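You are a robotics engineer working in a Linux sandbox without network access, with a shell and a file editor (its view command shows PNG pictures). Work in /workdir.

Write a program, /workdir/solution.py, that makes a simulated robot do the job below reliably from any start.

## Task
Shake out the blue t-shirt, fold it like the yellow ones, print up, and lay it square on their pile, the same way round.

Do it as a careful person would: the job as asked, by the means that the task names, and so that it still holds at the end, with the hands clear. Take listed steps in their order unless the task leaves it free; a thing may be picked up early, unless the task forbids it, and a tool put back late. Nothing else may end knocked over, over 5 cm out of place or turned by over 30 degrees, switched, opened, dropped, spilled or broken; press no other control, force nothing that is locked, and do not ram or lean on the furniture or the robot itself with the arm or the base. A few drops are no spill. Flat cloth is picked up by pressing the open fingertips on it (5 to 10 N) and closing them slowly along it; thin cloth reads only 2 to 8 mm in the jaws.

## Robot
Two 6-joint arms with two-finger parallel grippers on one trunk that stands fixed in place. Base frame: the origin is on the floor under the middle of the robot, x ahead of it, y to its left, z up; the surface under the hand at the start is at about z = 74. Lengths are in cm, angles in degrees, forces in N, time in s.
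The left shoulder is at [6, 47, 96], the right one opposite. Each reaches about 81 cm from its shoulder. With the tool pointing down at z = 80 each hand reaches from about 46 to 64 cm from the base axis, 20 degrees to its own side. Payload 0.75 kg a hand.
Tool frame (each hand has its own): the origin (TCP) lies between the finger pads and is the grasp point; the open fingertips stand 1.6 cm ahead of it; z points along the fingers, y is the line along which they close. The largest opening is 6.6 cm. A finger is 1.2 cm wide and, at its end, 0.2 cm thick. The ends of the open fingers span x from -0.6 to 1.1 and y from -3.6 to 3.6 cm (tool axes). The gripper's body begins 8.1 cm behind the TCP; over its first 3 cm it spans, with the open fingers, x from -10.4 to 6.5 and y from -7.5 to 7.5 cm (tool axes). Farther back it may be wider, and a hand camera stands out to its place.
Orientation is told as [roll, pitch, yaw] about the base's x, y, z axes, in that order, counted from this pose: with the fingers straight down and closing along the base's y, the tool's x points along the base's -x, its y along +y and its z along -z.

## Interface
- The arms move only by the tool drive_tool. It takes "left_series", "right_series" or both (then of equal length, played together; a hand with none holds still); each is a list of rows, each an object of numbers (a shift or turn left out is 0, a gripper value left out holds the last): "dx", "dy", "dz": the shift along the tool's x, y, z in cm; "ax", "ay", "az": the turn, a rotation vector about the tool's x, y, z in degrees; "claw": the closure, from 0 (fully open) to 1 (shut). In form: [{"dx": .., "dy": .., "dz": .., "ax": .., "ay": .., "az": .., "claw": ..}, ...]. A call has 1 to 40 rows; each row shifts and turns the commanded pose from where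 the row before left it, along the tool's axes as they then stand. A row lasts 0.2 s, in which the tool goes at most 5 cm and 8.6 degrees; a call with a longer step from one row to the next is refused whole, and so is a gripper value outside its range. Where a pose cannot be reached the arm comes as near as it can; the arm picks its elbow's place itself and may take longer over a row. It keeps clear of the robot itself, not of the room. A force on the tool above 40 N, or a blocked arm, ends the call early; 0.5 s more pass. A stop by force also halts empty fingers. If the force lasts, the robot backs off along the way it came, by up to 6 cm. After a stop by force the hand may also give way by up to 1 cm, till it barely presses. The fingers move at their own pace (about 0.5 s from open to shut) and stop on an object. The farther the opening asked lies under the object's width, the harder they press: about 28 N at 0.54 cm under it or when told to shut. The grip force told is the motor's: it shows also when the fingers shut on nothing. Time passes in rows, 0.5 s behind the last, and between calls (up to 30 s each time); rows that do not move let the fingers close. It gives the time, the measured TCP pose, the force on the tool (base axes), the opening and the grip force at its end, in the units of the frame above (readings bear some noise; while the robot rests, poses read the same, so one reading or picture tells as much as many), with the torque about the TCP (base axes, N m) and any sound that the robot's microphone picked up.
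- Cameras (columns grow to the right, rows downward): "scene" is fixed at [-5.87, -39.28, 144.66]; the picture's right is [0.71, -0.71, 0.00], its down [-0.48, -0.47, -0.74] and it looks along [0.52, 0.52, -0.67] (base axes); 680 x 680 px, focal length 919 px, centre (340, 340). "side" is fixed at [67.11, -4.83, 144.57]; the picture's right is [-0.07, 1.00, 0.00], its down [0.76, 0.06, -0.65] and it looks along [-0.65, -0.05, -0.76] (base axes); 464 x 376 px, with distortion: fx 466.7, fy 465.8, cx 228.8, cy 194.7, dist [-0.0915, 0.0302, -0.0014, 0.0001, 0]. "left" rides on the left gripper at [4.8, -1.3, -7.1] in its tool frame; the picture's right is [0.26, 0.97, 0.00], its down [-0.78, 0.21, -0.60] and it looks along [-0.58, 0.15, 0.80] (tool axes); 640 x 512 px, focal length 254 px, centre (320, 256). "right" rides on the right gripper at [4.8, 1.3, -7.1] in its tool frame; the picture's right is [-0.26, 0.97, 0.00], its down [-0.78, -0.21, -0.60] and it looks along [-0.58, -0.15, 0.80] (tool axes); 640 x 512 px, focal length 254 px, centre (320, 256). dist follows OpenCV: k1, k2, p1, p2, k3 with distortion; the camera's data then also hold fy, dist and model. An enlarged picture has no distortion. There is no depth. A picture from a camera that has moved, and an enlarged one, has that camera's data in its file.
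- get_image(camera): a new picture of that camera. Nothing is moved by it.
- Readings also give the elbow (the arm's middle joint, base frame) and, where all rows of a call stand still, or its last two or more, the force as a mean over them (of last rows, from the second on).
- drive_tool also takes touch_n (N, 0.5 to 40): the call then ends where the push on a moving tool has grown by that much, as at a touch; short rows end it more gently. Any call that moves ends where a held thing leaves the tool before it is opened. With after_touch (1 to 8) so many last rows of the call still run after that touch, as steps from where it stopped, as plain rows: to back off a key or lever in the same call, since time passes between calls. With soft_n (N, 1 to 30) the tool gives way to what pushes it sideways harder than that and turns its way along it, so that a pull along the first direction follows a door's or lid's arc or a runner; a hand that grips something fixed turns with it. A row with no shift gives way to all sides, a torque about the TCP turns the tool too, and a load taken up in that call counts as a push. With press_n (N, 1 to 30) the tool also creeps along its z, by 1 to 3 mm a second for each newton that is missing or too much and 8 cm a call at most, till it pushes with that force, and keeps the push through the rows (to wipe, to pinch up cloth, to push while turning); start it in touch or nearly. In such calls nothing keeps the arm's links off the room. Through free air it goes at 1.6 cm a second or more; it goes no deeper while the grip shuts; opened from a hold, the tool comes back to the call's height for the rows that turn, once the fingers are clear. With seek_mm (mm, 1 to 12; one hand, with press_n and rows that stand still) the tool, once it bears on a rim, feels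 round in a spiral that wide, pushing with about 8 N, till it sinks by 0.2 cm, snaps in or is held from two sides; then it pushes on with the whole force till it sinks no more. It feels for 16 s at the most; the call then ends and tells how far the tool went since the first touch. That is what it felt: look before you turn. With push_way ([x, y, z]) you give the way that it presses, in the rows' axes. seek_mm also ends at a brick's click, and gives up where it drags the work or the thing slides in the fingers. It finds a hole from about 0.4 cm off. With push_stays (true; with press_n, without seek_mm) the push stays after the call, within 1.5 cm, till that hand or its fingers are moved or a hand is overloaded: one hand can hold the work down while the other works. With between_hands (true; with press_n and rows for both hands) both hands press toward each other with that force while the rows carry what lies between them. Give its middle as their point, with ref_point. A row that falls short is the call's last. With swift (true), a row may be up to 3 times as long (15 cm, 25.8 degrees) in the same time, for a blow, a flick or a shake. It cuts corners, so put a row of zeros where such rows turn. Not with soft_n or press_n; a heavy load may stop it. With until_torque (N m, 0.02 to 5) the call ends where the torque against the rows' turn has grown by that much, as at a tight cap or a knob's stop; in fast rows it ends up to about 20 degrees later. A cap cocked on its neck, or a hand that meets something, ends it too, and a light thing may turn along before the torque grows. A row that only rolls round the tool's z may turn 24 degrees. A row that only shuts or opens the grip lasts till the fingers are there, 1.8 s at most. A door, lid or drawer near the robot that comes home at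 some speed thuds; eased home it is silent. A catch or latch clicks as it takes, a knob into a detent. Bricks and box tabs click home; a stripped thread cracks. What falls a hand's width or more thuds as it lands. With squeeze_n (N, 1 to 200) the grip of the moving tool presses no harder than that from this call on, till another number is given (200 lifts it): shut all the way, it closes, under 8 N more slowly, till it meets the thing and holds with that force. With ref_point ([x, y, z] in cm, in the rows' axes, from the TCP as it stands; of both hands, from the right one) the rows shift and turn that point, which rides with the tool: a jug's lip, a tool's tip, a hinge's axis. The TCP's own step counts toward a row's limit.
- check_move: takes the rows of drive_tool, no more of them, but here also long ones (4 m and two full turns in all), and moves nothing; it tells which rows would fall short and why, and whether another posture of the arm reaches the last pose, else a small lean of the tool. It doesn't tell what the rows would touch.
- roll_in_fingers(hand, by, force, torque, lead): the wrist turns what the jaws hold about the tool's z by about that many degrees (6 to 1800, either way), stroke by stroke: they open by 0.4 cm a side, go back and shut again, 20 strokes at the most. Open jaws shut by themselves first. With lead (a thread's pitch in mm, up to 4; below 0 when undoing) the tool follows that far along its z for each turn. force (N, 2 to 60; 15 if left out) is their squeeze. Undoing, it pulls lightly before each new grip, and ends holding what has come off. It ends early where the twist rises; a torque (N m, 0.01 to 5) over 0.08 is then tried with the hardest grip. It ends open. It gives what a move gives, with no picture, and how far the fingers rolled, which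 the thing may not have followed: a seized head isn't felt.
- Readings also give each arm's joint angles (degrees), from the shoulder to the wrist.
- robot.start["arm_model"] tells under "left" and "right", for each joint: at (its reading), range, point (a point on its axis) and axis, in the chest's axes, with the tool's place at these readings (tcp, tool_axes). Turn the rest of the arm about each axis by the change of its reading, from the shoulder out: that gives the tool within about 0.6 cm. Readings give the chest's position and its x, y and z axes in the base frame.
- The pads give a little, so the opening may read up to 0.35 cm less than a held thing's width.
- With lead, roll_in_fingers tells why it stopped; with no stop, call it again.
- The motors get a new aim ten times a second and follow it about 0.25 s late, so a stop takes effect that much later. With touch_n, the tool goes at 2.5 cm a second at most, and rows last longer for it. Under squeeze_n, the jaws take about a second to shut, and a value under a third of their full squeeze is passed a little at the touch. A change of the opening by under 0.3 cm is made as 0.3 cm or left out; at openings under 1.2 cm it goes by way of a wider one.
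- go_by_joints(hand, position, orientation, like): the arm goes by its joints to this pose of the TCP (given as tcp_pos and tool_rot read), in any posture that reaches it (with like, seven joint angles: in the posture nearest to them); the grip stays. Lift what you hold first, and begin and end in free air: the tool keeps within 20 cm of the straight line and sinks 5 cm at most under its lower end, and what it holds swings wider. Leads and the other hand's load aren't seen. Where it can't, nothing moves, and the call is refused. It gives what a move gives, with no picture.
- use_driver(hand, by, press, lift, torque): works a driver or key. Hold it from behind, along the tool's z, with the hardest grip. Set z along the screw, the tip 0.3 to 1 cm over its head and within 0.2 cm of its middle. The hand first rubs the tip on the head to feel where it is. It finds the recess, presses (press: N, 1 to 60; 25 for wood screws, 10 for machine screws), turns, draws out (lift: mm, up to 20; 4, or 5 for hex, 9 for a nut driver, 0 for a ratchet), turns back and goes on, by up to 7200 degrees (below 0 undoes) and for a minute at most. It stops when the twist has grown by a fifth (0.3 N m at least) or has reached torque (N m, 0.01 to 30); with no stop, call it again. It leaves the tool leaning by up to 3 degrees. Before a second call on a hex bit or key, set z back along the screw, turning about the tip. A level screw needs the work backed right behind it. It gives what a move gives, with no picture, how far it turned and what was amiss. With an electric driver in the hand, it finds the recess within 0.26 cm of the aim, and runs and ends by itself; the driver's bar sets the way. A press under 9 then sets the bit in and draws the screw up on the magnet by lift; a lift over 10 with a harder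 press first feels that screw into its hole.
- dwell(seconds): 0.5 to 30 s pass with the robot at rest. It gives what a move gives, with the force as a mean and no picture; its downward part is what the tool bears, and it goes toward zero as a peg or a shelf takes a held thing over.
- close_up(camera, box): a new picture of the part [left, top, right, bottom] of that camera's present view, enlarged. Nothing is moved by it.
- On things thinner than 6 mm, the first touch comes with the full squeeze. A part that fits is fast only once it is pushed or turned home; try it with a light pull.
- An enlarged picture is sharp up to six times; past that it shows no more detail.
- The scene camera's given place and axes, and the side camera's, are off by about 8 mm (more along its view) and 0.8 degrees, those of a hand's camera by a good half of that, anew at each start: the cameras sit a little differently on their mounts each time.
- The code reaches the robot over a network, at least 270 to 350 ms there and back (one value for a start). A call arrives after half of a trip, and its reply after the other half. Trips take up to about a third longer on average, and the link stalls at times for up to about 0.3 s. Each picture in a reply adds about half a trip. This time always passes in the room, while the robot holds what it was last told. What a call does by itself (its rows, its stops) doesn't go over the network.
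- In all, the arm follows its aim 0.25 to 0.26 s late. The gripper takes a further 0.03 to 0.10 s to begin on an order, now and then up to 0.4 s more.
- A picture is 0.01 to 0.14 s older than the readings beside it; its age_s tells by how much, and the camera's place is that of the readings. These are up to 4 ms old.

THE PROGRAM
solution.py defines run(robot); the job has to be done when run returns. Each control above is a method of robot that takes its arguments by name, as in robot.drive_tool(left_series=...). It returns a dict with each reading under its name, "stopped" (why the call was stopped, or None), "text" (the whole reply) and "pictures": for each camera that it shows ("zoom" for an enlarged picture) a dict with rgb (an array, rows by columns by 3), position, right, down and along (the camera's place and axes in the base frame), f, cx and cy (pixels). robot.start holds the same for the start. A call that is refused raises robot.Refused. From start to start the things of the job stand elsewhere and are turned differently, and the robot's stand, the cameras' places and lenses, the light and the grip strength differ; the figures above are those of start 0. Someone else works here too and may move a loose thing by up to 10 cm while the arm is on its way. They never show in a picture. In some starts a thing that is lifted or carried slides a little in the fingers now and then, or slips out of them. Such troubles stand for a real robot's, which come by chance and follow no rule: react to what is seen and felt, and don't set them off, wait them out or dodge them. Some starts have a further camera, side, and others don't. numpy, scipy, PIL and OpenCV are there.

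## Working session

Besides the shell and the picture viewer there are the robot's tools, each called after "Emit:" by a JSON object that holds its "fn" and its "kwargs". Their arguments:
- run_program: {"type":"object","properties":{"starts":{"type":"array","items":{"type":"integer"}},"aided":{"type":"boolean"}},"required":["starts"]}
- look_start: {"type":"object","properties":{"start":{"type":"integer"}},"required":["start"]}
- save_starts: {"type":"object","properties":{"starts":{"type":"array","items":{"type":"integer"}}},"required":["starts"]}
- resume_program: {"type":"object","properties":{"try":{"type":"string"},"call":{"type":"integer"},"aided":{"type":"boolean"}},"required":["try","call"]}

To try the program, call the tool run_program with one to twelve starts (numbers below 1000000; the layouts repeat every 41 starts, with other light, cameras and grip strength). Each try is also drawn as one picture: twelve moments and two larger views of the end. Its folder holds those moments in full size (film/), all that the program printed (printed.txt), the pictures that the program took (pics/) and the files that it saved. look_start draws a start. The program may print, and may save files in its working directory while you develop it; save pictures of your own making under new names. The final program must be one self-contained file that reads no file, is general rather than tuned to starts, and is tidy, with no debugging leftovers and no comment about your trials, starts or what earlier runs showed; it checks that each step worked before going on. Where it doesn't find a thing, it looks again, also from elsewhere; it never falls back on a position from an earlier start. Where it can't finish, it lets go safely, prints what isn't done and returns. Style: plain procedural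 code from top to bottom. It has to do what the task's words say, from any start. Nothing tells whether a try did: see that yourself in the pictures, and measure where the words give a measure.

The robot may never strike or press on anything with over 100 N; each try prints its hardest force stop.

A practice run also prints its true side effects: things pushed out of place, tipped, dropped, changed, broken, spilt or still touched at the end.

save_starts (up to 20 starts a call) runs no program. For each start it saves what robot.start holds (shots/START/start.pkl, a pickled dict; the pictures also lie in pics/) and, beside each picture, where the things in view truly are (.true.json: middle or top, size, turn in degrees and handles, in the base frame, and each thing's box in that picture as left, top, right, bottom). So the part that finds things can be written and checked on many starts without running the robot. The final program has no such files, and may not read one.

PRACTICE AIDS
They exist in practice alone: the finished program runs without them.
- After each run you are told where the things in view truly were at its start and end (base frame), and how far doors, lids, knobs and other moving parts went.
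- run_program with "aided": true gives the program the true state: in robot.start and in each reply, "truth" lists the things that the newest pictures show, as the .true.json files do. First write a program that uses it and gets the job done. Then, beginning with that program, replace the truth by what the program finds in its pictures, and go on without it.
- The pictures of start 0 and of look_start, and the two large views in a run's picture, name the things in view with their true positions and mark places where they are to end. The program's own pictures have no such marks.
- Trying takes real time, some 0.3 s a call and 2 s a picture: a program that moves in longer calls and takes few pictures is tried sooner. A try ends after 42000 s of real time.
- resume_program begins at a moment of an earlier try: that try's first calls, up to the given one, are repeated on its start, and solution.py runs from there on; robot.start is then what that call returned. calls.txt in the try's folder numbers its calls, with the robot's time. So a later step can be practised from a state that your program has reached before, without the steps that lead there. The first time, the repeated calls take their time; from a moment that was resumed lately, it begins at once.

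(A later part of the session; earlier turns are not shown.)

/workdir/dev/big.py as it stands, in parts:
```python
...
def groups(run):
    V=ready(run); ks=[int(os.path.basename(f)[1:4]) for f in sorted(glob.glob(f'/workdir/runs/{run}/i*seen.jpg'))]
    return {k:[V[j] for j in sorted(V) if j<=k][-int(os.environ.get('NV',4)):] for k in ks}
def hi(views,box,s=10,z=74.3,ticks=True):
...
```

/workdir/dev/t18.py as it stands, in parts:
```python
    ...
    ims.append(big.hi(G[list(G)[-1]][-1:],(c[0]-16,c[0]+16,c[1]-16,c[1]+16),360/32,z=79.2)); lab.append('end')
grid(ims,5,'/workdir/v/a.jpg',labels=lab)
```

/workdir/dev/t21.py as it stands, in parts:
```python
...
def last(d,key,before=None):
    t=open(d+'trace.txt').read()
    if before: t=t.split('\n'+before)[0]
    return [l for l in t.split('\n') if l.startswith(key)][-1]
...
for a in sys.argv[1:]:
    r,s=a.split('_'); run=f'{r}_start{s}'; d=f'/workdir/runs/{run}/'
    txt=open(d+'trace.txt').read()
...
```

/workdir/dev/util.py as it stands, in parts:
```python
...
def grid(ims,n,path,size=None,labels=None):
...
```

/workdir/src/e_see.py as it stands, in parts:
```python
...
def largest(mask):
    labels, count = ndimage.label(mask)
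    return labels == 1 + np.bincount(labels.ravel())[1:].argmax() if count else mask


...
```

Emit:
{"fn": "run_program", "kwargs": {"starts": [42,44,46,47,48,49,50,53,55,56,57,60]}}

```text
start 42: the program ran to its end; ended at 333 s after 155 calls; force stops 0; side effects: none; picture: runs/013_start42/film.png
truly, at the start (base frame, cm): blue t-shirt middle [41.2, -16.0, 77.2], its own corners (two of the hem, then the upper outer ends) [[33.4, -17.7, 74.1], [40.4, -15.8, 74.1], [47.5, -25.0, 74.1], [34.6, -9.3, 74.1]], the middle of its top edge [49.8, -17.0, 74.5], 20% lying open; folded yellow t-shirt middle [46.2, 25.4, 77.1], turned -99.0 degrees; checked napkin middle [40.2, -53.4, 76.5], its own corners [[38.0, -53.2, 75.2], [38.1, -41.9, 74.4], [40.0, -64.7, 77.2], [36.7, -59.5, 74.0]], 19% lying open; folded yellow t-shirt middle [47.0, 23.9, 75.0], turned -102.0 degrees
truly, at the end (base frame, cm): blue t-shirt middle [44.6, 25.3, 79.9], its own corners (two of the hem, then the upper outer ends) [[51.6, 26.7, 78.7], [50.2, 21.1, 79.7], [49.7, 23.4, 78.6], [48.7, 23.8, 80.0]], the middle of its top edge [56.4, 24.1, 78.2], 28% lying open; folded yellow t-shirt middle [44.7, 25.7, 77.1], turned -102.0 degrees; folded yellow t-shirt middle [45.8, 24.7, 75.0], turned -102.0 degrees; checked napkin middle [40.2, -53.4, 76.5], its own corners [[38.0, -53.2, 75.2], [38.1, -41.9, 74.4], [40.0, -64.7, 77.2], [36.7, -59.5, 74.0]], 19% lying open
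neat True
The blue shirt lies folded on the pile.

start 44: the program ran to its end; ended at 309 s after 146 calls; force stops 0; side effects: none; picture: runs/013_start44/film.png
truly, at the start (base frame, cm): blue t-shirt middle [38.5, -18.1, 77.2], its own corners (two of the hem, then the upper outer ends) [[30.7, -19.5, 74.1], [37.8, -17.9, 74.1], [44.6, -27.3, 74.1], [32.1, -11.2, 74.1]], the middle of its top edge [47.1, -19.4, 74.5], 20% lying open; folded yellow t-shirt middle [45.2, 22.2, 77.1], turned -69.0 degrees; folded yellow t-shirt middle [46.5, 22.0, 75.0], turned -72.0 degrees; checked napkin middle [40.2, -53.4, 76.5], its own corners [[38.0, -53.2, 75.2], [38.1, -41.9, 74.4], [40.0, -64.7, 77.2], [36.7, -59.5, 74.0]], 19% lying open
truly, at the end (base frame, cm): blue t-shirt middle [50.2, -0.5, 74.9], its own corners (two of the hem, then the upper outer ends) [[35.5, 15.7, 74.3], [31.5, -15.0, 74.2], [60.1, -23.0, 76.1], [63.2, 20.8, 75.2]], the middle of its top edge [51.9, 0.4, 74.6], 63% lying open; folded yellow t-shirt middle [45.3, 22.6, 77.1], turned -68.0 degrees; folded yellow t-shirt middle [46.3, 22.9, 75.0], turned -70.0 degrees; checked napkin middle [40.2, -53.4, 76.5], its own corners [[38.0, -53.2, 75.2], [38.1, -41.9, 74.4], [40.0, -64.7, 77.2], [36.7, -59.5, 74.0]], 19% lying open
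Not done: the blue shirt did not come to lie neatly on the pile

start 46: the program ran to its end; ended at 282 s after 133 calls; force stops 0; side effects: none; picture: runs/013_start46/film.png
truly, at the start (base frame, cm): blue t-shirt middle [38.7, -5.4, 77.2], its own corners (two of the hem, then the upper outer ends) [[30.8, -5.5, 74.1], [38.1, -5.0, 74.1], [43.3, -15.4, 74.1], [33.5, 2.5, 74.1]], the middle of its top edge [47.0, -8.0, 74.5], 21% lying open; checked napkin middle [40.2, -48.4, 76.5], its own corners [[38.0, -48.2, 75.2], [38.1, -36.9, 74.4], [40.0, -59.7, 77.2], [36.7, -54.5, 74.0]], 19% lying open; folded yellow t-shirt middle [46.1, 32.7, 77.1], turned -99.0 degrees
truly, at the end (base frame, cm): blue t-shirt middle [44.1, 32.3, 80.2], its own corners (two of the hem, then the upper outer ends) [[48.0, 33.8, 78.3], [49.0, 29.9, 79.0], [45.4, 32.2, 78.8], [46.3, 33.0, 78.7]], the middle of its top edge [54.5, 32.6, 78.5], 24% lying open; folded yellow t-shirt middle [45.3, 32.0, 77.1], turned -99.0 degrees; folded yellow t-shirt middle [46.5, 31.0, 75.0], turned -99.0 degrees; checked napkin middle [40.2, -48.4, 76.5], its own corners [[38.0, -48.2, 75.2], [38.1, -36.9, 74.4], [40.0, -59.7, 77.2], [36.7, -54.5, 74.0]], 19% lying open
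neat True
The blue shirt lies folded on the pile.

start 47: the program ran to its end; ended at 292 s after 147 calls; force stops 0; side effects: none; picture: runs/013_start47/film.png
truly, at the start (base frame, cm): blue t-shirt middle [37.4, -13.9, 77.2], its own corners (two of the hem, then the upper outer ends) [[29.9, -11.4, 74.1], [36.9, -13.4, 74.1], [38.3, -24.9, 74.1], [35.2, -4.8, 74.1]], the middle of its top edge [44.4, -19.2, 74.5], 20% lying open; checked napkin middle [40.2, -53.4, 76.5], its own corners [[38.0, -53.2, 75.2], [38.1, -41.9, 74.4], [40.0, -64.7, 77.2], [36.7, -59.5, 74.0]], 19% lying open; folded yellow t-shirt middle [45.4, 25.1, 77.1], turned -89.0 degrees; folded yellow t-shirt middle [46.5, 24.3, 75.0], turned -91.0 degrees
truly, at the end (base frame, cm): blue t-shirt middle [42.4, 25.2, 80.4], its own corners (two of the hem, then the upper outer ends) [[44.3, 25.6, 79.2], [46.4, 24.1, 78.8], [45.7, 25.9, 78.3], [45.6, 27.0, 78.3]], the middle of its top edge [47.7, 25.9, 78.3], 22% lying open; folded yellow t-shirt middle [44.8, 25.3, 77.1], turned -84.0 degrees; folded yellow t-shirt middle [46.5, 25.9, 75.0], turned -84.0 degrees; checked napkin middle [40.2, -53.4, 76.5], its own corners [[38.0, -53.2, 75.2], [38.1, -41.9, 74.4], [40.0, -64.7, 77.2], [36.7, -59.5, 74.0]], 19% lying open
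neat True
The blue shirt lies folded on the pile.

start 48: the program ran to its end; ended at 285 s after 136 calls; force stops 0; side effects: none; picture: runs/013_start48/film.png
truly, at the start (base frame, cm): blue t-shirt middle [37.5, 1.5, 77.2], its own corners (two of the hem, then the upper outer ends) [[30.1, 4.3, 74.1], [37.1, 2.1, 74.1], [38.1, -9.5, 74.1], [35.6, 10.8, 74.1]], the middle of its top edge [44.3, -3.9, 74.5], 21% lying open; checked napkin middle [40.2, -43.4, 76.5], its own corners [[38.0, -43.2, 75.2], [38.1, -31.9, 74.4], [40.0, -54.7, 77.2], [36.7, -49.5, 74.0]], 19% lying open; folded yellow t-shirt middle [46.2, 35.4, 77.1], turned -99.0 degrees; folded yellow t-shirt middle [47.1, 33.9, 75.0], turned -101.0 degrees
truly, at the end (base frame, cm): blue t-shirt middle [43.3, 34.7, 80.1], its own corners (two of the hem, then the upper outer ends) [[49.6, 37.4, 78.7], [49.6, 32.0, 79.1], [44.6, 33.3, 80.6], [46.6, 35.3, 78.5]], the middle of its top edge [55.0, 32.8, 79.3], 25% lying open; folded yellow t-shirt middle [44.9, 34.6, 77.1], turned -97.0 degrees; folded yellow t-shirt middle [46.2, 33.8, 75.0], turned -97.0 degrees; checked napkin middle [40.2, -43.4, 76.5], its own corners [[38.0, -43.2, 75.2], [38.1, -31.9, 74.4], [40.0, -54.7, 77.2], [36.7, -49.5, 74.0]], 19% lying open
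neat True
The blue shirt lies folded on the pile.

start 49: the program ran to its end; ended at 274 s after 133 calls; force stops 0; side effects: none; picture: runs/013_start49/film.png
truly, at the start (base frame, cm): blue t-shirt middle [32.9, -12.1, 77.2], its own corners (two of the hem, then the upper outer ends) [[25.8, -15.7, 74.1], [32.1, -12.1, 74.1], [41.4, -19.2, 74.1], [24.8, -7.3, 74.1]], the middle of its top edge [41.5, -10.8, 74.5], 20% lying open; checked napkin middle [35.2, -48.4, 76.5], its own corners [[33.0, -48.2, 75.2], [33.1, -36.9, 74.4], [35.0, -59.7, 77.2], [31.7, -54.5, 74.0]], 19% lying open; folded yellow t-shirt middle [41.1, 32.0, 77.1], turned -88.0 degrees; folded yellow t-shirt middle [42.2, 31.4, 75.0], turned -90.0 degrees
truly, at the end (base frame, cm): blue t-shirt middle [40.0, 31.5, 79.7], its own corners (two of the hem, then the upper outer ends) [[45.1, 37.3, 78.9], [46.5, 30.5, 79.6], [46.1, 32.4, 78.6], [46.8, 34.5, 78.4]], the middle of its top edge [52.0, 32.1, 79.0], 29% lying open; folded yellow t-shirt middle [40.8, 31.7, 77.1], turned -86.0 degrees; folded yellow t-shirt middle [42.4, 31.9, 75.0], turned -87.0 degrees; checked napkin middle [35.2, -48.4, 76.5], its own corners [[33.0, -48.2, 75.2], [33.1, -36.9, 74.4], [35.0, -59.7, 77.2], [31.7, -54.5, 74.0]], 19% lying open
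neat True
The blue shirt lies folded on the pile.

start 50: the program ran to its end; ended at 274 s after 136 calls; force stops 1, the hardest at 40 N; side effects: none; picture: runs/013_start50/film.png
truly, at the start (base frame, cm): blue t-shirt middle [39.9, -6.7, 77.2], its own corners (two of the hem, then the upper outer ends) [[32.0, -5.8, 74.1], [39.3, -6.3, 74.1], [42.9, -17.3, 74.1], [35.8, 1.8, 74.1]], the middle of its top edge [47.7, -10.5, 74.5], 20% lying open; checked napkin middle [40.2, -43.4, 76.5], its own corners [[38.0, -43.2, 75.2], [38.1, -31.9, 74.4], [40.0, -54.7, 77.2], [36.7, -49.5, 74.0]], 19% lying open; folded yellow t-shirt middle [46.0, 33.5, 77.1], turned -104.0 degrees; folded yellow t-shirt middle [46.7, 32.3, 75.0], turned -107.0 degrees
truly, at the end (base frame, cm): blue t-shirt middle [43.6, 33.2, 80.0], its own corners (two of the hem, then the upper outer ends) [[47.5, 34.4, 78.3], [47.9, 27.1, 79.2], [47.0, 32.3, 78.3], [48.1, 33.7, 79.0]], the middle of its top edge [52.6, 31.7, 78.8], 26% lying open; folded yellow t-shirt middle [44.8, 32.9, 77.1], turned -103.0 degrees; folded yellow t-shirt middle [45.9, 32.0, 75.0], turned -104.0 degrees; checked napkin middle [40.2, -43.4, 76.5], its own corners [[38.0, -43.2, 75.2], [38.1, -31.9, 74.4], [40.0, -54.7, 77.2], [36.7, -49.5, 74.0]], 19% lying open
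Looking again: stopped in row 2 (left hand): the force on the tool passed its limit at 40 N (the readings are from after the stop); the commanded pose is now the measured one
neat True
The blue shirt lies folded on the pile.

start 53: the program ran to its end; ended at 308 s after 147 calls; force stops 0; side effects: none; picture: runs/013_start53/film.png
truly, at the start (base frame, cm): blue t-shirt middle [36.9, -14.1, 77.2], its own corners (two of the hem, then the upper outer ends) [[29.8, -17.7, 74.1], [36.1, -14.1, 74.1], [45.3, -21.2, 74.1], [28.8, -9.2, 74.1]], the middle of its top edge [45.5, -12.9, 74.5], 20% lying open; checked napkin middle [40.2, -48.4, 76.5], its own corners [[38.0, -48.2, 75.2], [38.1, -36.9, 74.4], [40.0, -59.7, 77.2], [36.7, -54.5, 74.0]], 19% lying open; folded yellow t-shirt middle [46.0, 22.5, 77.1], turned -100.0 degrees; folded yellow t-shirt middle [46.8, 21.1, 75.0], turned -102.0 degrees
truly, at the end (base frame, cm): blue t-shirt middle [43.4, 23.4, 79.8], its own corners (two of the hem, then the upper outer ends) [[49.2, 24.0, 78.8], [49.8, 19.8, 78.9], [47.7, 22.1, 78.7], [47.5, 24.0, 79.6]], the middle of its top edge [54.5, 20.8, 79.0], 27% lying open; folded yellow t-shirt middle [44.1, 23.0, 77.1], turned -102.0 degrees; folded yellow t-shirt middle [45.1, 22.1, 75.0], turned -102.0 degrees; checked napkin middle [40.2, -48.4, 76.5], its own corners [[38.0, -48.2, 75.2], [38.1, -36.9, 74.4], [40.0, -59.7, 77.2], [36.7, -54.5, 74.0]], 19% lying open
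neat True
The blue shirt lies folded on the pile.

start 55: the program ran to its end; ended at 304 s after 146 calls; force stops 0; side effects: none; picture: runs/013_start55/film.png
truly, at the start (base frame, cm): blue t-shirt middle [39.0, -0.8, 77.2], its own corners (two of the hem, then the upper outer ends) [[31.6, 2.0, 74.1], [38.6, -0.2, 74.1], [39.6, -11.8, 74.1], [37.1, 8.5, 74.1]], the middle of its top edge [45.8, -6.2, 74.5], 21% lying open; checked napkin middle [40.2, -43.4, 76.5], its own corners [[38.0, -43.2, 75.2], [38.1, -31.9, 74.4], [40.0, -54.7, 77.2], [36.7, -49.5, 74.0]], 19% lying open; folded yellow t-shirt middle [45.9, 33.5, 77.1], turned -66.0 degrees; folded yellow t-shirt middle [47.2, 33.2, 75.0], turned -69.0 degrees
truly, at the end (base frame, cm): blue t-shirt middle [42.7, 31.3, 80.7], its own corners (two of the hem, then the upper outer ends) [[43.0, 35.9, 78.3], [46.5, 32.2, 78.6], [42.6, 33.0, 78.8], [43.2, 35.5, 79.4]], the middle of its top edge [47.5, 37.2, 78.3], 20% lying open; folded yellow t-shirt middle [44.9, 33.0, 77.1], turned -62.0 degrees; folded yellow t-shirt middle [46.0, 33.0, 75.0], turned -63.0 degrees; checked napkin middle [40.2, -43.4, 76.5], its own corners [[38.0, -43.2, 75.2], [38.1, -31.9, 74.4], [40.0, -54.7, 77.2], [36.7, -49.5, 74.0]], 19% lying open
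neat False
The blue shirt lies folded on the pile.

start 56: the program ran to its end; ended at 364 s after 161 calls; force stops 0; side effects: none; picture: runs/013_start56/film.png
truly, at the start (base frame, cm): blue t-shirt middle [38.1, -15.1, 77.2], its own corners (two of the hem, then the upper outer ends) [[30.3, -14.3, 74.1], [37.5, -14.7, 74.1], [41.5, -25.6, 74.1], [33.9, -6.7, 74.1]], the middle of its top edge [46.1, -18.7, 74.5], 21% lying open; checked napkin middle [40.2, -53.4, 76.5], its own corners [[38.0, -53.2, 75.2], [38.1, -41.9, 74.4], [40.0, -64.7, 77.2], [36.7, -59.5, 74.0]], 19% lying open; folded yellow t-shirt middle [45.5, 21.5, 77.1], turned -96.0 degrees; folded yellow t-shirt middle [46.4, 20.0, 75.0], turned -98.0 degrees
truly, at the end (base frame, cm): blue t-shirt middle [42.0, 22.1, 80.6], its own corners (two of the hem, then the upper outer ends) [[46.6, 25.7, 78.5], [44.1, 21.1, 78.3], [46.1, 21.4, 78.9], [46.1, 22.1, 78.3]], the middle of its top edge [53.1, 19.9, 79.1], 21% lying open; folded yellow t-shirt middle [44.3, 21.9, 77.1], turned -97.0 degrees; folded yellow t-shirt middle [45.5, 21.0, 75.0], turned -98.0 degrees; checked napkin middle [40.2, -53.4, 76.5], its own corners [[38.0, -53.2, 75.2], [38.1, -41.9, 74.4], [40.0, -64.7, 77.2], [36.7, -59.5, 74.0]], 19% lying open
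neat True
The blue shirt lies folded on the pile.

start 57: the program ran to its end; ended at 323 s after 149 calls; force stops 0; side effects: none; picture: runs/013_start57/film.png
truly, at the start (base frame, cm): blue t-shirt middle [35.2, -14.4, 77.2], its own corners (two of the hem, then the upper outer ends) [[27.3, -15.1, 74.1], [34.5, -14.0, 74.1], [40.4, -24.1, 74.1], [29.4, -6.8, 74.1]], the middle of its top edge [43.6, -16.4, 74.5], 21% lying open; folded yellow t-shirt middle [40.9, 22.2, 77.1], turned -74.0 degrees; folded yellow t-shirt middle [42.2, 22.3, 75.0], turned -76.0 degrees; checked napkin middle [35.2, -48.4, 76.5], its own corners [[33.0, -48.2, 75.2], [33.1, -36.9, 74.4], [35.0, -59.7, 77.2], [31.7, -54.5, 74.0]], 19% lying open
truly, at the end (base frame, cm): blue t-shirt middle [41.1, 22.6, 80.4], its own corners (two of the hem, then the upper outer ends) [[44.4, 26.8, 79.1], [46.6, 25.7, 78.4], [44.6, 24.0, 79.8], [45.3, 25.7, 80.1]], the middle of its top edge [52.4, 25.5, 81.0], 23% lying open; folded yellow t-shirt middle [41.9, 23.4, 77.1], turned -69.0 degrees; folded yellow t-shirt middle [43.3, 23.9, 75.0], turned -71.0 degrees; checked napkin middle [35.2, -48.4, 76.5], its own corners [[33.0, -48.2, 75.2], [33.1, -36.9, 74.4], [35.0, -59.7, 77.2], [31.7, -54.5, 74.0]], 19% lying open
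neat True
The blue shirt lies folded on the pile.

start 60: the program ran to its end; ended at 306 s after 145 calls; force stops 0; side effects: none; picture: runs/013_start60/film.png
truly, at the start (base frame, cm): blue t-shirt middle [36.6, -10.3, 77.2], its own corners (two of the hem, then the upper outer ends) [[28.7, -11.1, 74.1], [35.9, -9.9, 74.1], [41.9, -19.9, 74.1], [30.7, -2.8, 74.1]], the middle of its top edge [45.0, -12.1, 74.5], 20% lying open; folded yellow t-shirt middle [45.9, 31.1, 77.1], turned -78.0 degrees; folded yellow t-shirt middle [47.3, 31.2, 75.0], turned -81.0 degrees; checked napkin middle [40.2, -43.4, 76.5], its own corners [[38.0, -43.2, 75.2], [38.1, -31.9, 74.4], [40.0, -54.7, 77.2], [36.7, -49.5, 74.0]], 19% lying open
truly, at the end (base frame, cm): blue t-shirt middle [42.1, 31.4, 80.8], its own corners (two of the hem, then the upper outer ends) [[42.9, 32.7, 78.3], [45.3, 31.5, 79.0], [45.8, 28.6, 79.5], [42.6, 32.2, 79.8]], the middle of its top edge [49.1, 33.8, 78.5], 18% lying open; folded yellow t-shirt middle [44.8, 31.7, 77.1], turned -83.0 degrees; folded yellow t-shirt middle [46.9, 32.2, 75.0], turned -83.0 degrees; checked napkin middle [40.2, -43.4, 76.5], its own corners [[38.0, -43.2, 75.2], [38.1, -31.9, 74.4], [40.0, -54.7, 77.2], [36.7, -49.5, 74.0]], 19% lying open
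neat False
The blue shirt lies folded on the pile.
```

```bash
cd /workdir/dev; cat > t22.py <<'E'
# final packages: ortho view + oblique view
from lib import *
import big
ims=[];lab=[]
for a in sys.argv[1:]:
    r,s=a.split('_'); d=f'/workdir/runs/{r}_start{s}/'; txt=open(d+'trace.txt').read()
    if '\ntop ' not in txt: continue
    os.environ['NV']='2'; G=big.groups(f'{r}_start{s}')
    t=txt[:txt.rindex('\ntop ')]; n=int(re.findall(r'#(\d+)',t)[-1])
    P=[l for l in t.split('\n') if l.startswith('pile')][-1]; c=np.array(P.split('[')[1].split(']')[0].split(),float)
    ims.append(big.hi(G[n][:1],(c[0]-15,c[0]+15,c[1]-15,c[1]+15),11,z=79.2)); lab.append(s)
    f=sorted(glob.glob(d+'i*_top_s*.jpg'))[-1]; im=cv2.imread(f)[...,::-1]; r_,g,b=np.moveaxis(im.astype(int),2,0); m=largest((b-r_>25)&(cv2.dilate(((r_>120)&(g>0.72*r_)&(b<0.45*g)).astype(np.uint8),np.ones((61,61)))>0))
    y,x=[int(v.mean()) for v in np.nonzero(m)] if m.any() else (200,200); h=75 if im.shape[0]<500 else 110
    im=cv2.copyMakeBorder(im,h,h,h,h,0)[y:y+2*h,x:x+2*h]; ims.append(cv2.resize(im,(330,330),interpolation=cv2.INTER_CUBIC)); lab.append('')
grid(ims,6,'/workdir/v/a.jpg',labels=lab)
E
L="013_42 013_46 013_47 013_48 013_49 013_50 013_53 013_55 013_56 013_57 013_60"; python3 t22.py $L; python3 t21.py $L; for a in $L; do echo $a $(grep -E "^(lay|top) " ../runs/${a/_/_start}/trace.txt); done
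```

```text
013_42 {'gap': 5.3, 'taut': -0.3, 'twist': 0}
    L  7.6  7.8  8.0  7.8  7.8  ->   7.8  8.2  9.2 10.2 10.4 10.0    2.5
    R  8.0  8.4  8.6  9.0  9.8  ->   8.2  9.2  9.6 10.2 10.4 10.6    1.5
013_46 {'gap': 5.3, 'taut': -0.3, 'twist': 25}
    L  8.4  9.0  9.2  9.0  9.4  ->   8.8  8.8  9.8 10.4 10.2  9.8    1.2
    R  7.8  8.2  8.4  8.8  9.2  ->   8.2  8.4  8.4  8.2  7.8  7.2    -0.4
013_47 {'gap': 6.2, 'taut': -0.3, 'twist': 25}
    L  8.4  8.8  8.8  9.2  9.6  ->   8.8  8.8  9.4  9.0  8.4  8.2    0.2
    R  7.6  7.8  8.2  8.4  9.0  ->   7.8  8.4  8.6  9.0  8.4  7.4    0.5
013_48 {'gap': 5.3, 'taut': 0.3, 'twist': 0}
    L  7.6  7.8  8.0  8.2  8.2  ->   7.8  8.0  8.8  9.4  9.6  9.6    1.5
    R  8.2  8.4  8.2  8.4  9.0  ->   8.4  9.0  9.2  9.0  9.0  8.8    0.7
013_49 {'gap': 6.2, 'taut': 0.3, 'twist': 0}
    L  8.6  8.8  9.0  8.6  9.0  ->   8.8  9.2  9.8 10.8 10.6 10.4    1.9
    R  7.4  7.6  7.8  8.2  8.8  ->   8.2  8.6  8.8  8.8  9.2  9.0    0.9
013_50 {'gap': 5.3, 'taut': 0.3, 'twist': 25}
    L  8.4  8.0  8.0  8.4  9.0  ->   8.8  8.8  9.4 10.2 10.0  9.0    1.7
    R  8.0  8.0  8.2  8.4  8.6  ->   8.2  9.6 10.2 10.4 10.4 10.2    2.0
013_53 {'gap': 6.2, 'taut': 0.3, 'twist': 25}
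    L  7.8  8.0  8.2  8.2  8.2  ->   8.2  8.4  9.0  9.6  9.8  9.8    1.6
    R  7.6  7.8  8.0  8.4  9.0  ->   8.2  8.8  9.2  9.6  9.8  9.8    1.3
013_55 {'gap': 5.3, 'taut': -0.9, 'twist': 0}
    L  8.8  8.6  8.6  8.4  8.8  ->   8.4  8.2  9.0  7.4  7.0  7.0    0.4
    R  8.6  8.6  8.6  8.8  9.2  ->   7.2  8.4  8.6  7.8  6.8  6.2    -0.3
013_56 {'gap': 6.2, 'taut': -0.9, 'twist': 0}
    L  8.2  8.2  8.0  8.0  8.2  ->   7.6  7.6  8.8  9.0  8.8  8.4    0.9
    R  7.8  8.0  8.0  8.2  8.6  ->   7.4  7.4  7.6  7.4  6.8  6.2    -0.7
013_57 {'gap': 5.3, 'taut': -0.9, 'twist': 25}
    L  9.4  9.6  9.2  8.8  8.8  ->   8.8  9.6  9.6  8.8  8.8  7.6    0.7
    R  7.2  7.2  7.6  7.8  8.6  ->   6.0  7.2  7.6  7.6  7.4  7.6    -0.4
013_60 {'gap': 6.2, 'taut': -0.9, 'twist': 25}
    L  9.2  9.2  9.2  9.0  8.8  ->   7.8  8.4  9.2  9.4  7.4  3.0    0.4
    R  7.8  8.0  8.0  8.4  9.2  ->   5.2  7.0  8.0  7.6  5.6  4.8    -0.5
013_42 lay 20.94 18.94 2.61 top [ 0.47 -0.24] 1.50 22.12 20.89 0.89 [-5.22 0.29]
013_46 lay 21.18 16.18 -5.73 top [-0.58 -0.07] 5.50 22.50 18.72 0.90 [-5.34 -0.81]
013_47 lay 20.94 14.44 -3.58 top [-1.65 -0.11] -3.50 20.27 18.20 0.92 [-5.41 -0.24]
013_48 lay 20.97 16.97 -0.64 top [-0.22 -0.07] 3.50 21.47 18.54 0.93 [-6.01 -0.01]
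013_49 lay 21.28 20.78 -2.66 top [-0.29 -0.42] 2.50 23.08 19.79 0.93 [-5.14 -0.48]
013_50 lay 21.23 17.23 -2.70 top [-0.84 -0.51] 4.00 20.85 20.62 0.91 [-5.74 0.44]
013_53 lay 21.16 21.16 -2.63 top [-0.48 -0.15] 1.50 22.13 19.49 0.92 [-6.15 0.11]
013_55 lay 21.34 12.00 -2.44 top [-2.82 -0.44] -3.00 20.55 17.85 0.86 [-4.18 -0.18]
013_56 lay 21.09 15.09 -5.34 top [-1.02 0.11] 5.50 20.59 16.55 0.91 [-5.52 -0.74]
013_57 lay 21.35 17.85 -4.35 top [-0.44 -0.46] 3.00 21.48 17.72 0.87 [-5.91 -1.01]
013_60 lay 20.91 12.00 0.22 top [-2.01 -0.08] 7.00 18.83 17.53 0.83 [-5.34 -0.78]
```

```bash
cd /workdir; grep -E "^(variant|lie|hem|fold|MISHAP|pinch|top|lay|push|pile|moved|reach|STOP|seen)" runs/013_start44/trace.txt | cut -c1-150 | uniq; grep -B12 -A12 "force on the tool" runs/013_start50/trace.txt | head -40 | cut -c1-170
```

```text
variant {'gap': 6.2, 'taut': -0.3, 'twist': 0}
pile [46.24 21.82] 20.87 4.00 22.21 18.59 -41.60
seen 289.80 6.68
hem 284.99 36 [ 33.96 -27.56]
pile [46.29 21.78] 21.78 22.21 18.68
push [-1.1  12.53] -21.78 -5.89 4.96 111.78 [-0.05  0.13 -0.99]
pile [45.04 34.13] 1.06 22.31 18.60
pinch [(array([ 32.3, -10.3]), 246, 18), (array([ 45.5, -28.5]), 4, 0)]
moved 0.00 19.68
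seen 1044.68 38.28
hem 11.66 4 [29.67 -2.39]
pinch [(array([30.8, 12.4]), 226, 0), (array([ 31.6, -17. ]), -224, 0)]
moved 0.00 0.00
seen 1438.16 81.68
lie [24.28 -1.27] 1.06 halves [15.96 16.39] length 43.98 ink 25.75 ['left', 'right'] []
pinch [(array([64.2,  6.5]), -19, 39), (array([25.7,  5.8]), 1, 0)]
moved 0.00 0.00
fold 11.20 3.50
seen 1063.28 77.48
lie [24.86  4.24] -0.75 halves [ 7.86 16.06] length 43.74 ink 25.42 ['right'] ['left']
hem 80.78 272 [40.38 11.89]
pinch [(array([66.7,  9.7]), -44, 39), (array([ 25.8, -10.5]), -35, 3)]
moved 0.00 0.00
seen 842.52 56.68
lie [43.42  8.87] -17.44 halves [16.35 24.58] length 28.55 ink 15.53 ['left'] []
hem 105.18 180 [61.43  5.39]
pinch [(array([44.7, 21.6]), 44, 3), (array([ 62.1, -23.5]), 36, 6)]
moved 0.00 0.00
seen 805.68 0.00
hem 86.51 350 [36.25  1.73]
pinch [(array([58.9, 22.3]), -20, 0), (array([ 34.6, -13.7]), -50, 0)]
moved 0.00 0.00
push [  1.25 -12.36] 20.72 -5.66 -2.93 -88.94 [ 0.01 -0.34 -0.94]
pile [46.34 22.29] 23.27 22.32 18.62
      r goal [ 39.  -21.2 113.6] err [ 0.4  0.7 -1.6] tilt 2 F [8.7, 7.2, 6.4] w 0.25
span 39.60 13.00
#44 move 1 real 1012 t 68.4 
      l goal [ 39.   20.1 113.6] err [ 0.5 -0.7 -1.7] tilt 3 F [9.3, -7.6, 5.5] w 0.22
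      r goal [ 39.  -22.9 113.6] err [ 0.5  0.6 -1.5] tilt 2 F [7.9, 5.7, 4.6] w 0.25
span 43.00 13.30
#45 move 6 real 1142 t 70.8 
      l goal [ 39.   20.1 115.6] err [ 0.  -0.2 -0.5] tilt 1 F [-8.5, 6.7, -8.8] w 0.22
      r goal [ 39.  -22.9 115.6] err [ 0.3  0.2 -0.6] tilt 1 F [-7.2, -4.6, -8.1] w 0.25
#46 move 17 real 1337 t 75.0 
      l goal [61.8 18.9 78.1] err [ 0.5 -0.6  2.9] tilt 10 F [-29.3, 14.7, 6.5] w 0.22
      r goal [ 61.8 -21.7  78.1] err [-0.3 -0.  -0.9] tilt 5 F [-13.7, -5.5, 1.5] w 0.25
#47 move 9 real 1389 t 76.1 stopped in row 2 (left hand): the force on the tool passed its limit at 40 N (the readings are from after the stop); the commanded pose is now
      l goal [62.5 18.3 82.3] err [0. 0. 0.] tilt 11 F [-9.2, 5.3, -0.7] w 1.52
      r goal [ 61.7 -21.7  77.2] err [0. 0. 0.] tilt 5 F [0.4, -0.2, 0.6] w 3.01
MISHAP stopped in row 2 (left hand): the force on the tool passed its limit at 40 N (the readings are from after the stop); the commanded pose is now the measured one
#48 move 5 real 1443 t 78.0 
      l goal [62.5 18.3 97. ] err [ 0.2 -0.1 -1. ] tilt 21 F [14.4, -7.2, 2.1] w 6.60
      r goal [ 61.7 -21.7  97. ] err [-0.   0.  -1.6] tilt 14 F [13.0, 5.9, 3.4] w 6.60
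#49 anchor left real 1447 t 79.0 
      l goal [62.5 18.3 97. ] err [-0.  -0.  -1.9] tilt 19 F [8.5, -3.9, 2.5] w 6.60
      r goal [ 61.7 -21.7  97. ] err [-0.   0.  -1.6] tilt 14 F [13.7, 6.2, 2.7] w 6.60
#50 anchor right real 1451 t 80.1 
      l goal [62.5 18.3 97. ] err [-0.1 -0.  -2. ] tilt 19 F [7.8, -5.0, 1.8] w 6.60
      r goal [ 61.7 -21.7  97. ] err [-0.1 -0.1 -1.2] tilt 14 F [-6.2, -3.5, -1.5] w 6.60
#51 move 8 real 1459 t 82.6 
      l goal [ 56.  13. 112.] err [ 0.5 -0.2 -3.2] tilt 29 F [-2.0, 1.7, -4.7] w 6.60
      r goal [ 56. -16. 112.] err [ 0.6  0.2 -3.2] tilt 26 F [-2.4, -0.9, -4.3] w 6.60
```

View /workdir/v/a.jpg

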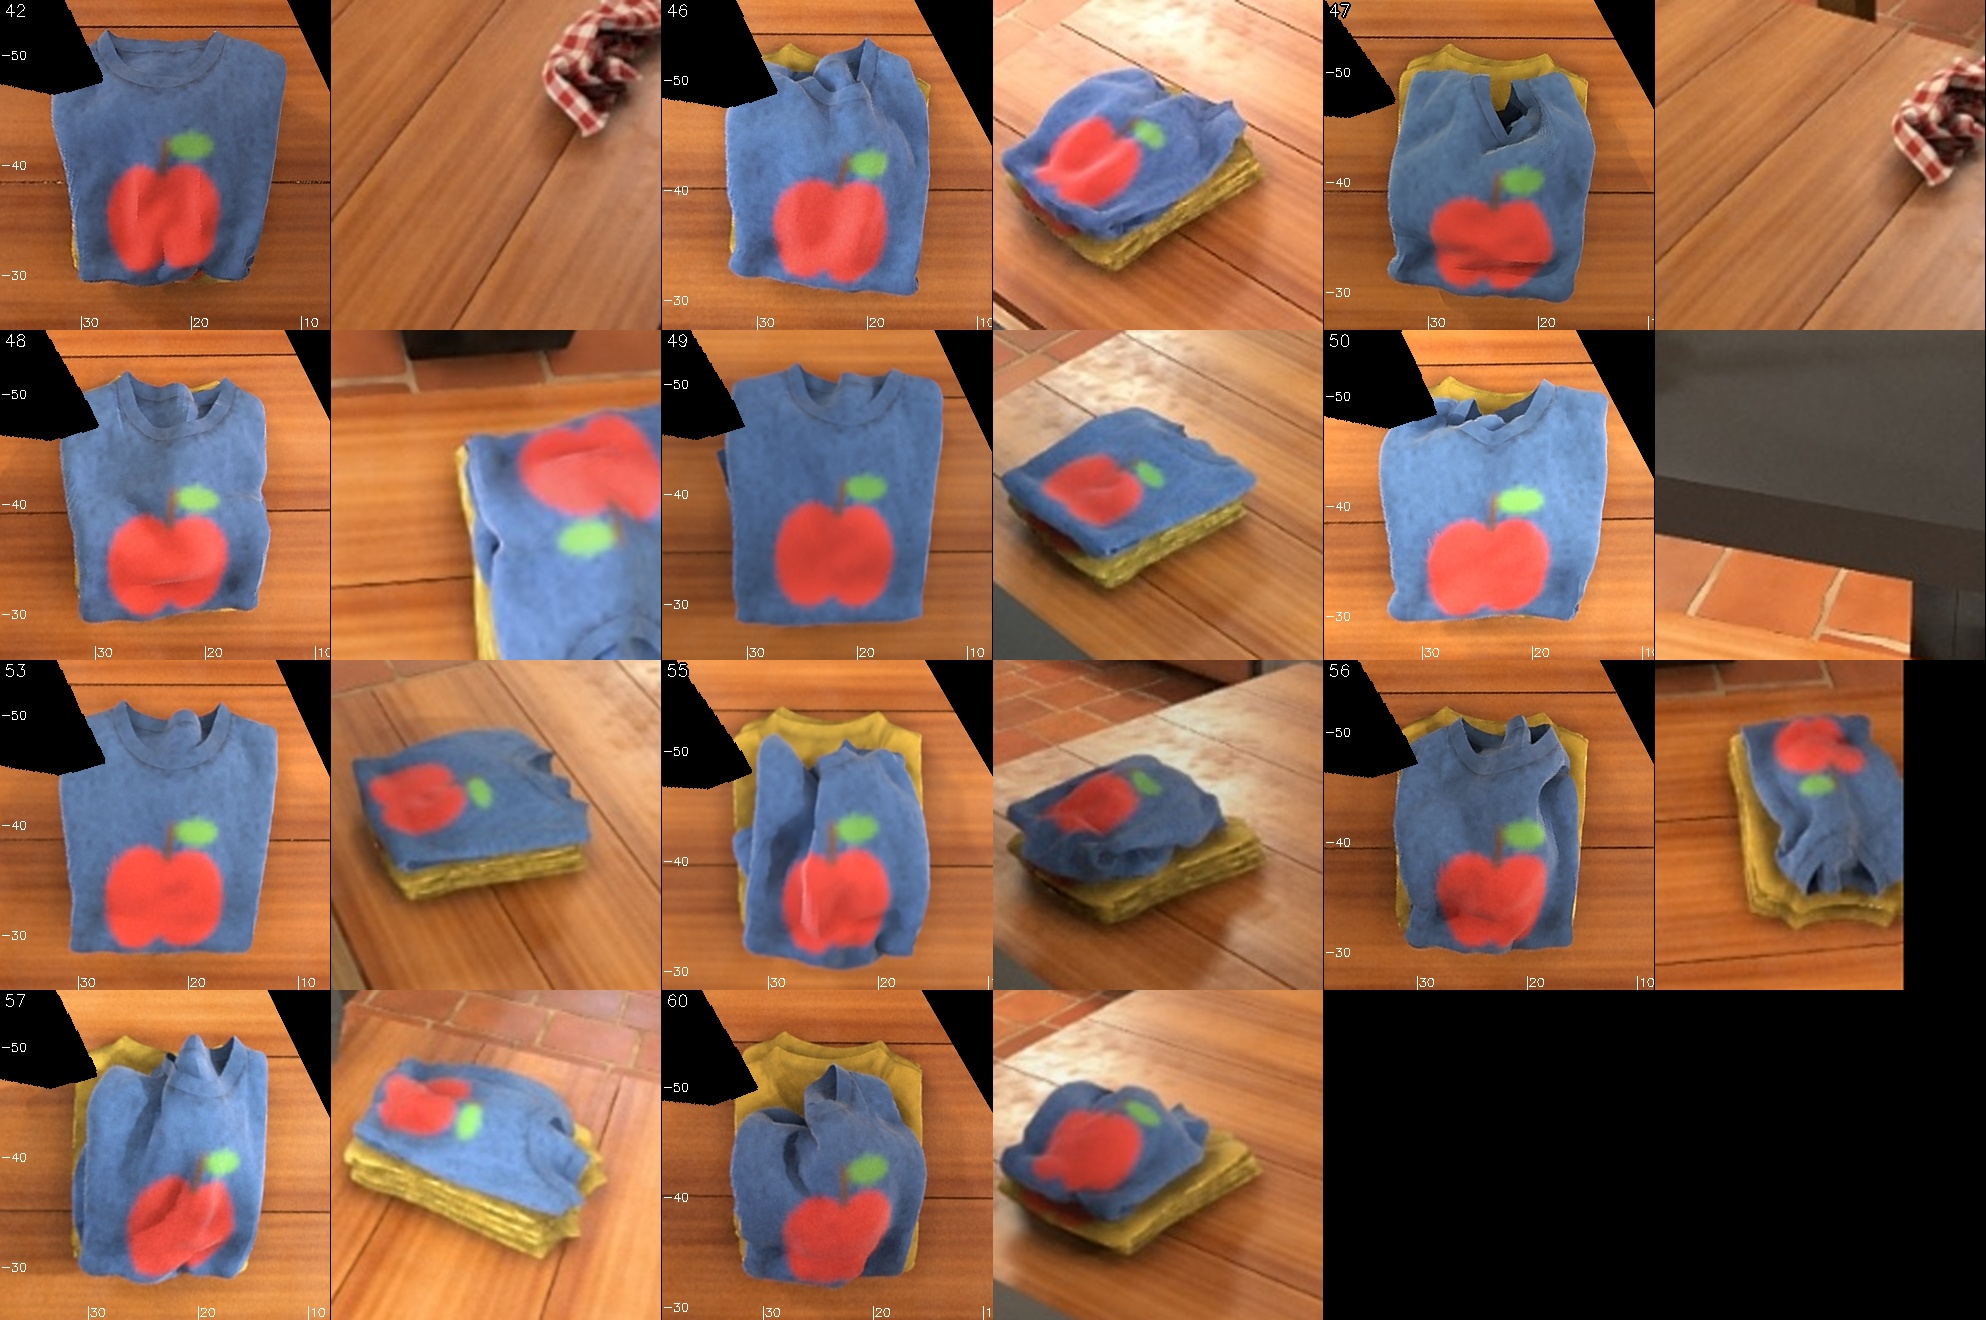

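```bash
cd /workdir; grep -E "^(pile|push|pinch)" runs/013_start50/trace.txt | head -3; ls runs/013_start50/film; for s in 42 46 47 48 49 50 53 55 56 57 60; do echo $s $(grep -E "^(pile|push|reach)" runs/013_start$s/trace.txt | awk '/^reach/{print; exit} {a=b;b=c;c=$0} /^push/{p=$0} END{print "|",c,"|",p}' | cut -c1-150); done
```

```text
pile [44.9 33.8] -14.03 4.00 22.23 19.17 -31.00
pinch [(array([34.2,  3.6]), 24, 0), (array([ 42.5, -17.5]), -9, 0)]
pinch [(array([31.2, 13.7]), 226, 0), (array([ 31.7, -16.2]), -44, 0)]
00_0s.png
01_22s.png
02_46s.png
03_65s.png
04_83s.png
05_103s.png
06_128s.png
07_146s.png
08_178s.png
09_215s.png
10_242s.png
11_274s.png
42 reach 3.16 12.74 12.00 | pile [40.03 22.36] -1.59 22.12 18.37 | push [-6.71 -9.95] 4.46 -30.00 4.53 -96.20 [-0.04 -0.34 -0.94]
46 reach 7.05 13.10 12.40 | pile [42.29 23.63] -5.56 22.52 18.64 | push [-7.25 -9.56] 4.46 -30.00 4.63 -99.38 [-0.06 -0.34 -0.94]
47 reach 8.05 14.60 13.59 | pile [41.59 24.39] -2.64 22.51 18.36 | push [-4.1 -6.87] -8.91 -30.00 7.94 -86.35 [ 0.02 -0.34 -0.94]
48 reach 6.30 14.01 12.60 | pile [40.89 23.61] -0.32 22.10 18.29 | push [ -9.09 -13.17] 5.94 -30.00 4.65 -97.58 [-0.05 -0.34 -0.94]
49 reach 3.44 12.59 12.00 | pile [39.92 22.71] -3.46 22.19 18.41 | push [-2.47 -9.69] -3.71 -15.00 3.39 -87.42 [ 0.02 -0.34 -0.94]
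50 reach 6.65 13.82 12.40 | pile [41.03 23.89] -2.54 22.58 18.41 | push [ -4.72 -11.03] 8.91 -15.00 0.85 -102.62 [-0.07 -0.33 -0.94]
53 reach 2.44 12.13 11.60 | pile [40.06 22.02] -2.64 22.25 18.45 | push [-6.68 -9.97] 4.46 -30.00 4.56 -96.06 [-0.04 -0.34 -0.94]
55 reach 10.55 14.90 14.00 | pile [43.31 24.59] 0.96 22.85 18.61 | push [-3.37 -9.41] -26.00 -30.00 11.48 -66.70 [ 0.14 -0.31 -0.94]
56 reach 6.36 13.56 12.40 | pile [41.58 23.42] -2.94 22.06 18.40 | push [-5.19 -8.55] 0.00 -30.00 5.38 -91.29 [-0.01 -0.34 -0.94]
57 reach 4.18 13.09 11.40 | pile [40.25 22.93] -2.84 22.42 18.39 | push [ -1.31 -10.92] 8.17 0.00 -1.71 -100.94 [-0.06 -0.34 -0.94]
60 reach 10.00 14.49 13.60 | pile [43.85 24.12] -1.06 22.98 18.34 | push [-3.52 -7.19] -14.86 -30.00 9.73 -78.65 [ 0.07 -0.34 -0.94]
```

```bash
cd /workdir; for r in runs/013_start* runs/012_start*; do echo $(basename $r) $(grep -m1 -E "l goal \[(6[012]\.[0-9]?) +1[0-9.]+ +78" $r/trace.txt | cut -c7-100) "|" $(grep -m1 -A1 -E "l goal \[(6[012]\.[0-9]?) +1[0-9.]+ +78" $r/trace.txt | tail -1| cut -c7-100); done; cd dev; python3 - <<'E'
from lib import *
ims=[cv2.imread(f)[...,::-1] for f in ['/workdir/runs/013_start50/film/04_83s.png']]
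print(ims[0].shape)
E
python3 big.py b 6 6 '(18,74,-24,24)' 013_50:1 013_44:2,3 013_42:4 013_46:4 013_47:4 013_48:4 013_49:4 013_55:4 013_56:4 013_57:4 013_60:4
```

```text
013_start42 l goal [61.8 18.7 78.1] err [ 0. -0.3 0.1] tilt 8 F [-18.3, 10.0, 3.6] w 0.24 | r goal [ 61.8 -21.4 78.1] err [-0.4 -0.1 -0.9] tilt 5 F [-12.8, -4.4, 1.1] w 0.22
013_start44 |
013_start46 l goal [61.8 18.2 78.1] err [-0.6 -0. -0.8] tilt 7 F [-12.8, 5.7, 1.6] w 0.23 | r goal [ 61.8 -21. 78.1] err [-0.5 -0.1 -0.9] tilt 5 F [-11.3, -5.0, 1.5] w 0.23
013_start47 l goal [61.8 17.9 78.1] err [-0.4 -0. -0.7] tilt 8 F [-11.9, 4.9, 1.7] w 0.23 | r goal [ 61.8 -20.7 78.1] err [-0.8 -0.3 -1. ] tilt 5 F [-10.9, -5.7, 2.4] w 0.23
013_start48 |
013_start49 l goal [61.8 19.1 78.1] err [-0.5 -0. -0.8] tilt 8 F [-11.5, 6.3, 2.2] w 0.27 | r goal [ 61.9 -21.8 78.1] err [-0.5 0. -0.8] tilt 4 F [-13.6, -6.3, 0.8] w 0.23
013_start50 l goal [61.8 18.9 78.1] err [ 0.5 -0.6 2.9] tilt 10 F [-29.3, 14.7, 6.5] w 0.22 | r goal [ 61.8 -21.7 78.1] err [-0.3 -0. -0.9] tilt 5 F [-13.7, -5.5, 1.5] w 0.25
013_start53 l goal [61.8 18. 78.1] err [-0.6 0.1 -1.3] tilt 7 F [-12.9, 7.2, 1.2] w 0.27 | r goal [ 61.8 -20.8 78.1] err [-0.5 0. -1. ] tilt 5 F [-12.0, -5.5, 1.2] w 0.22
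013_start55 l goal [61.7 17.3 78.1] err [-0.3 0.1 -1.1] tilt 9 F [-13.8, 7.5, 1.7] w 0.23 | r goal [ 61.8 -20.1 78.1] err [-0.4 -0.4 -1. ] tilt 6 F [-13.3, -6.1, 1.1] w 0.23
013_start56 l goal [61.8 18.7 78.1] err [-0.4 -0.2 -0.8] tilt 8 F [-11.1, 5.5, 1.1] w 0.24 | r goal [ 61.9 -21.5 78.1] err [-0.5 0. -0.8] tilt 3 F [-13.8, -5.5, 1.6] w 0.24
013_start57 l goal [61.8 18.6 78.1] err [-0.4 -0.1 -0.8] tilt 8 F [-12.6, 7.3, 0.6] w 0.24 | r goal [ 61.8 -21.4 78.1] err [-0.8 0. -0.8] tilt 5 F [-13.7, -6.2, 0.6] w 0.24
013_start60 l goal [61.7 16.6 78.1] err [-0.4 0. -0.8] tilt 10 F [-10.8, 5.5, 1.9] w 0.24 | r goal [ 61.8 -19.3 78.1] err [-0.3 -0. -0.8] tilt 6 F [-12.5, -5.9, 0.5] w 0.24
012_start41 |
012_start43 |
012_start45 l goal [61.8 19.3 78.1] err [-0.5 -0. -1.1] tilt 6 F [-11.2, 5.7, 0.9] w 0.30 | r goal [ 61.8 -18.3 78.1] err [-0.6 -0. -0.9] tilt 8 F [-12.5, -4.8, 2.0] w 0.22
012_start51 |
012_start52 |
012_start54 l goal [61.8 19. 78.1] err [-0.8 0.1 -1. ] tilt 7 F [-11.1, 5.8, 2.0] w 0.21 | r goal [ 61.7 -18. 78.1] err [-0.5 0.3 -1. ] tilt 9 F [-13.5, -6.0, 1.4] w 0.24
012_start58 |
012_start59 |
012_start63 l goal [61.8 19.9 78.1] err [-0.5 0. -0.9] tilt 6 F [-13.2, 6.5, 1.3] w 0.21 | r goal [ 61.8 -18.9 78.1] err [-0.5 -0. -0.9] tilt 7 F [-12.8, -6.2, 1.0] w 0.21
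012_start66 |
012_start68 l goal [61.8 19.7 78.1] err [-0.3 -0.2 -0.5] tilt 6 F [-11.7, 5.4, 1.8] w 0.22 | r goal [ 61.8 -18.8 78.1] err [-0.5 0. -0.9] tilt 7 F [-11.6, -6.1, 2.5] w 0.24
012_start77 |
(400, 640, 3)
```

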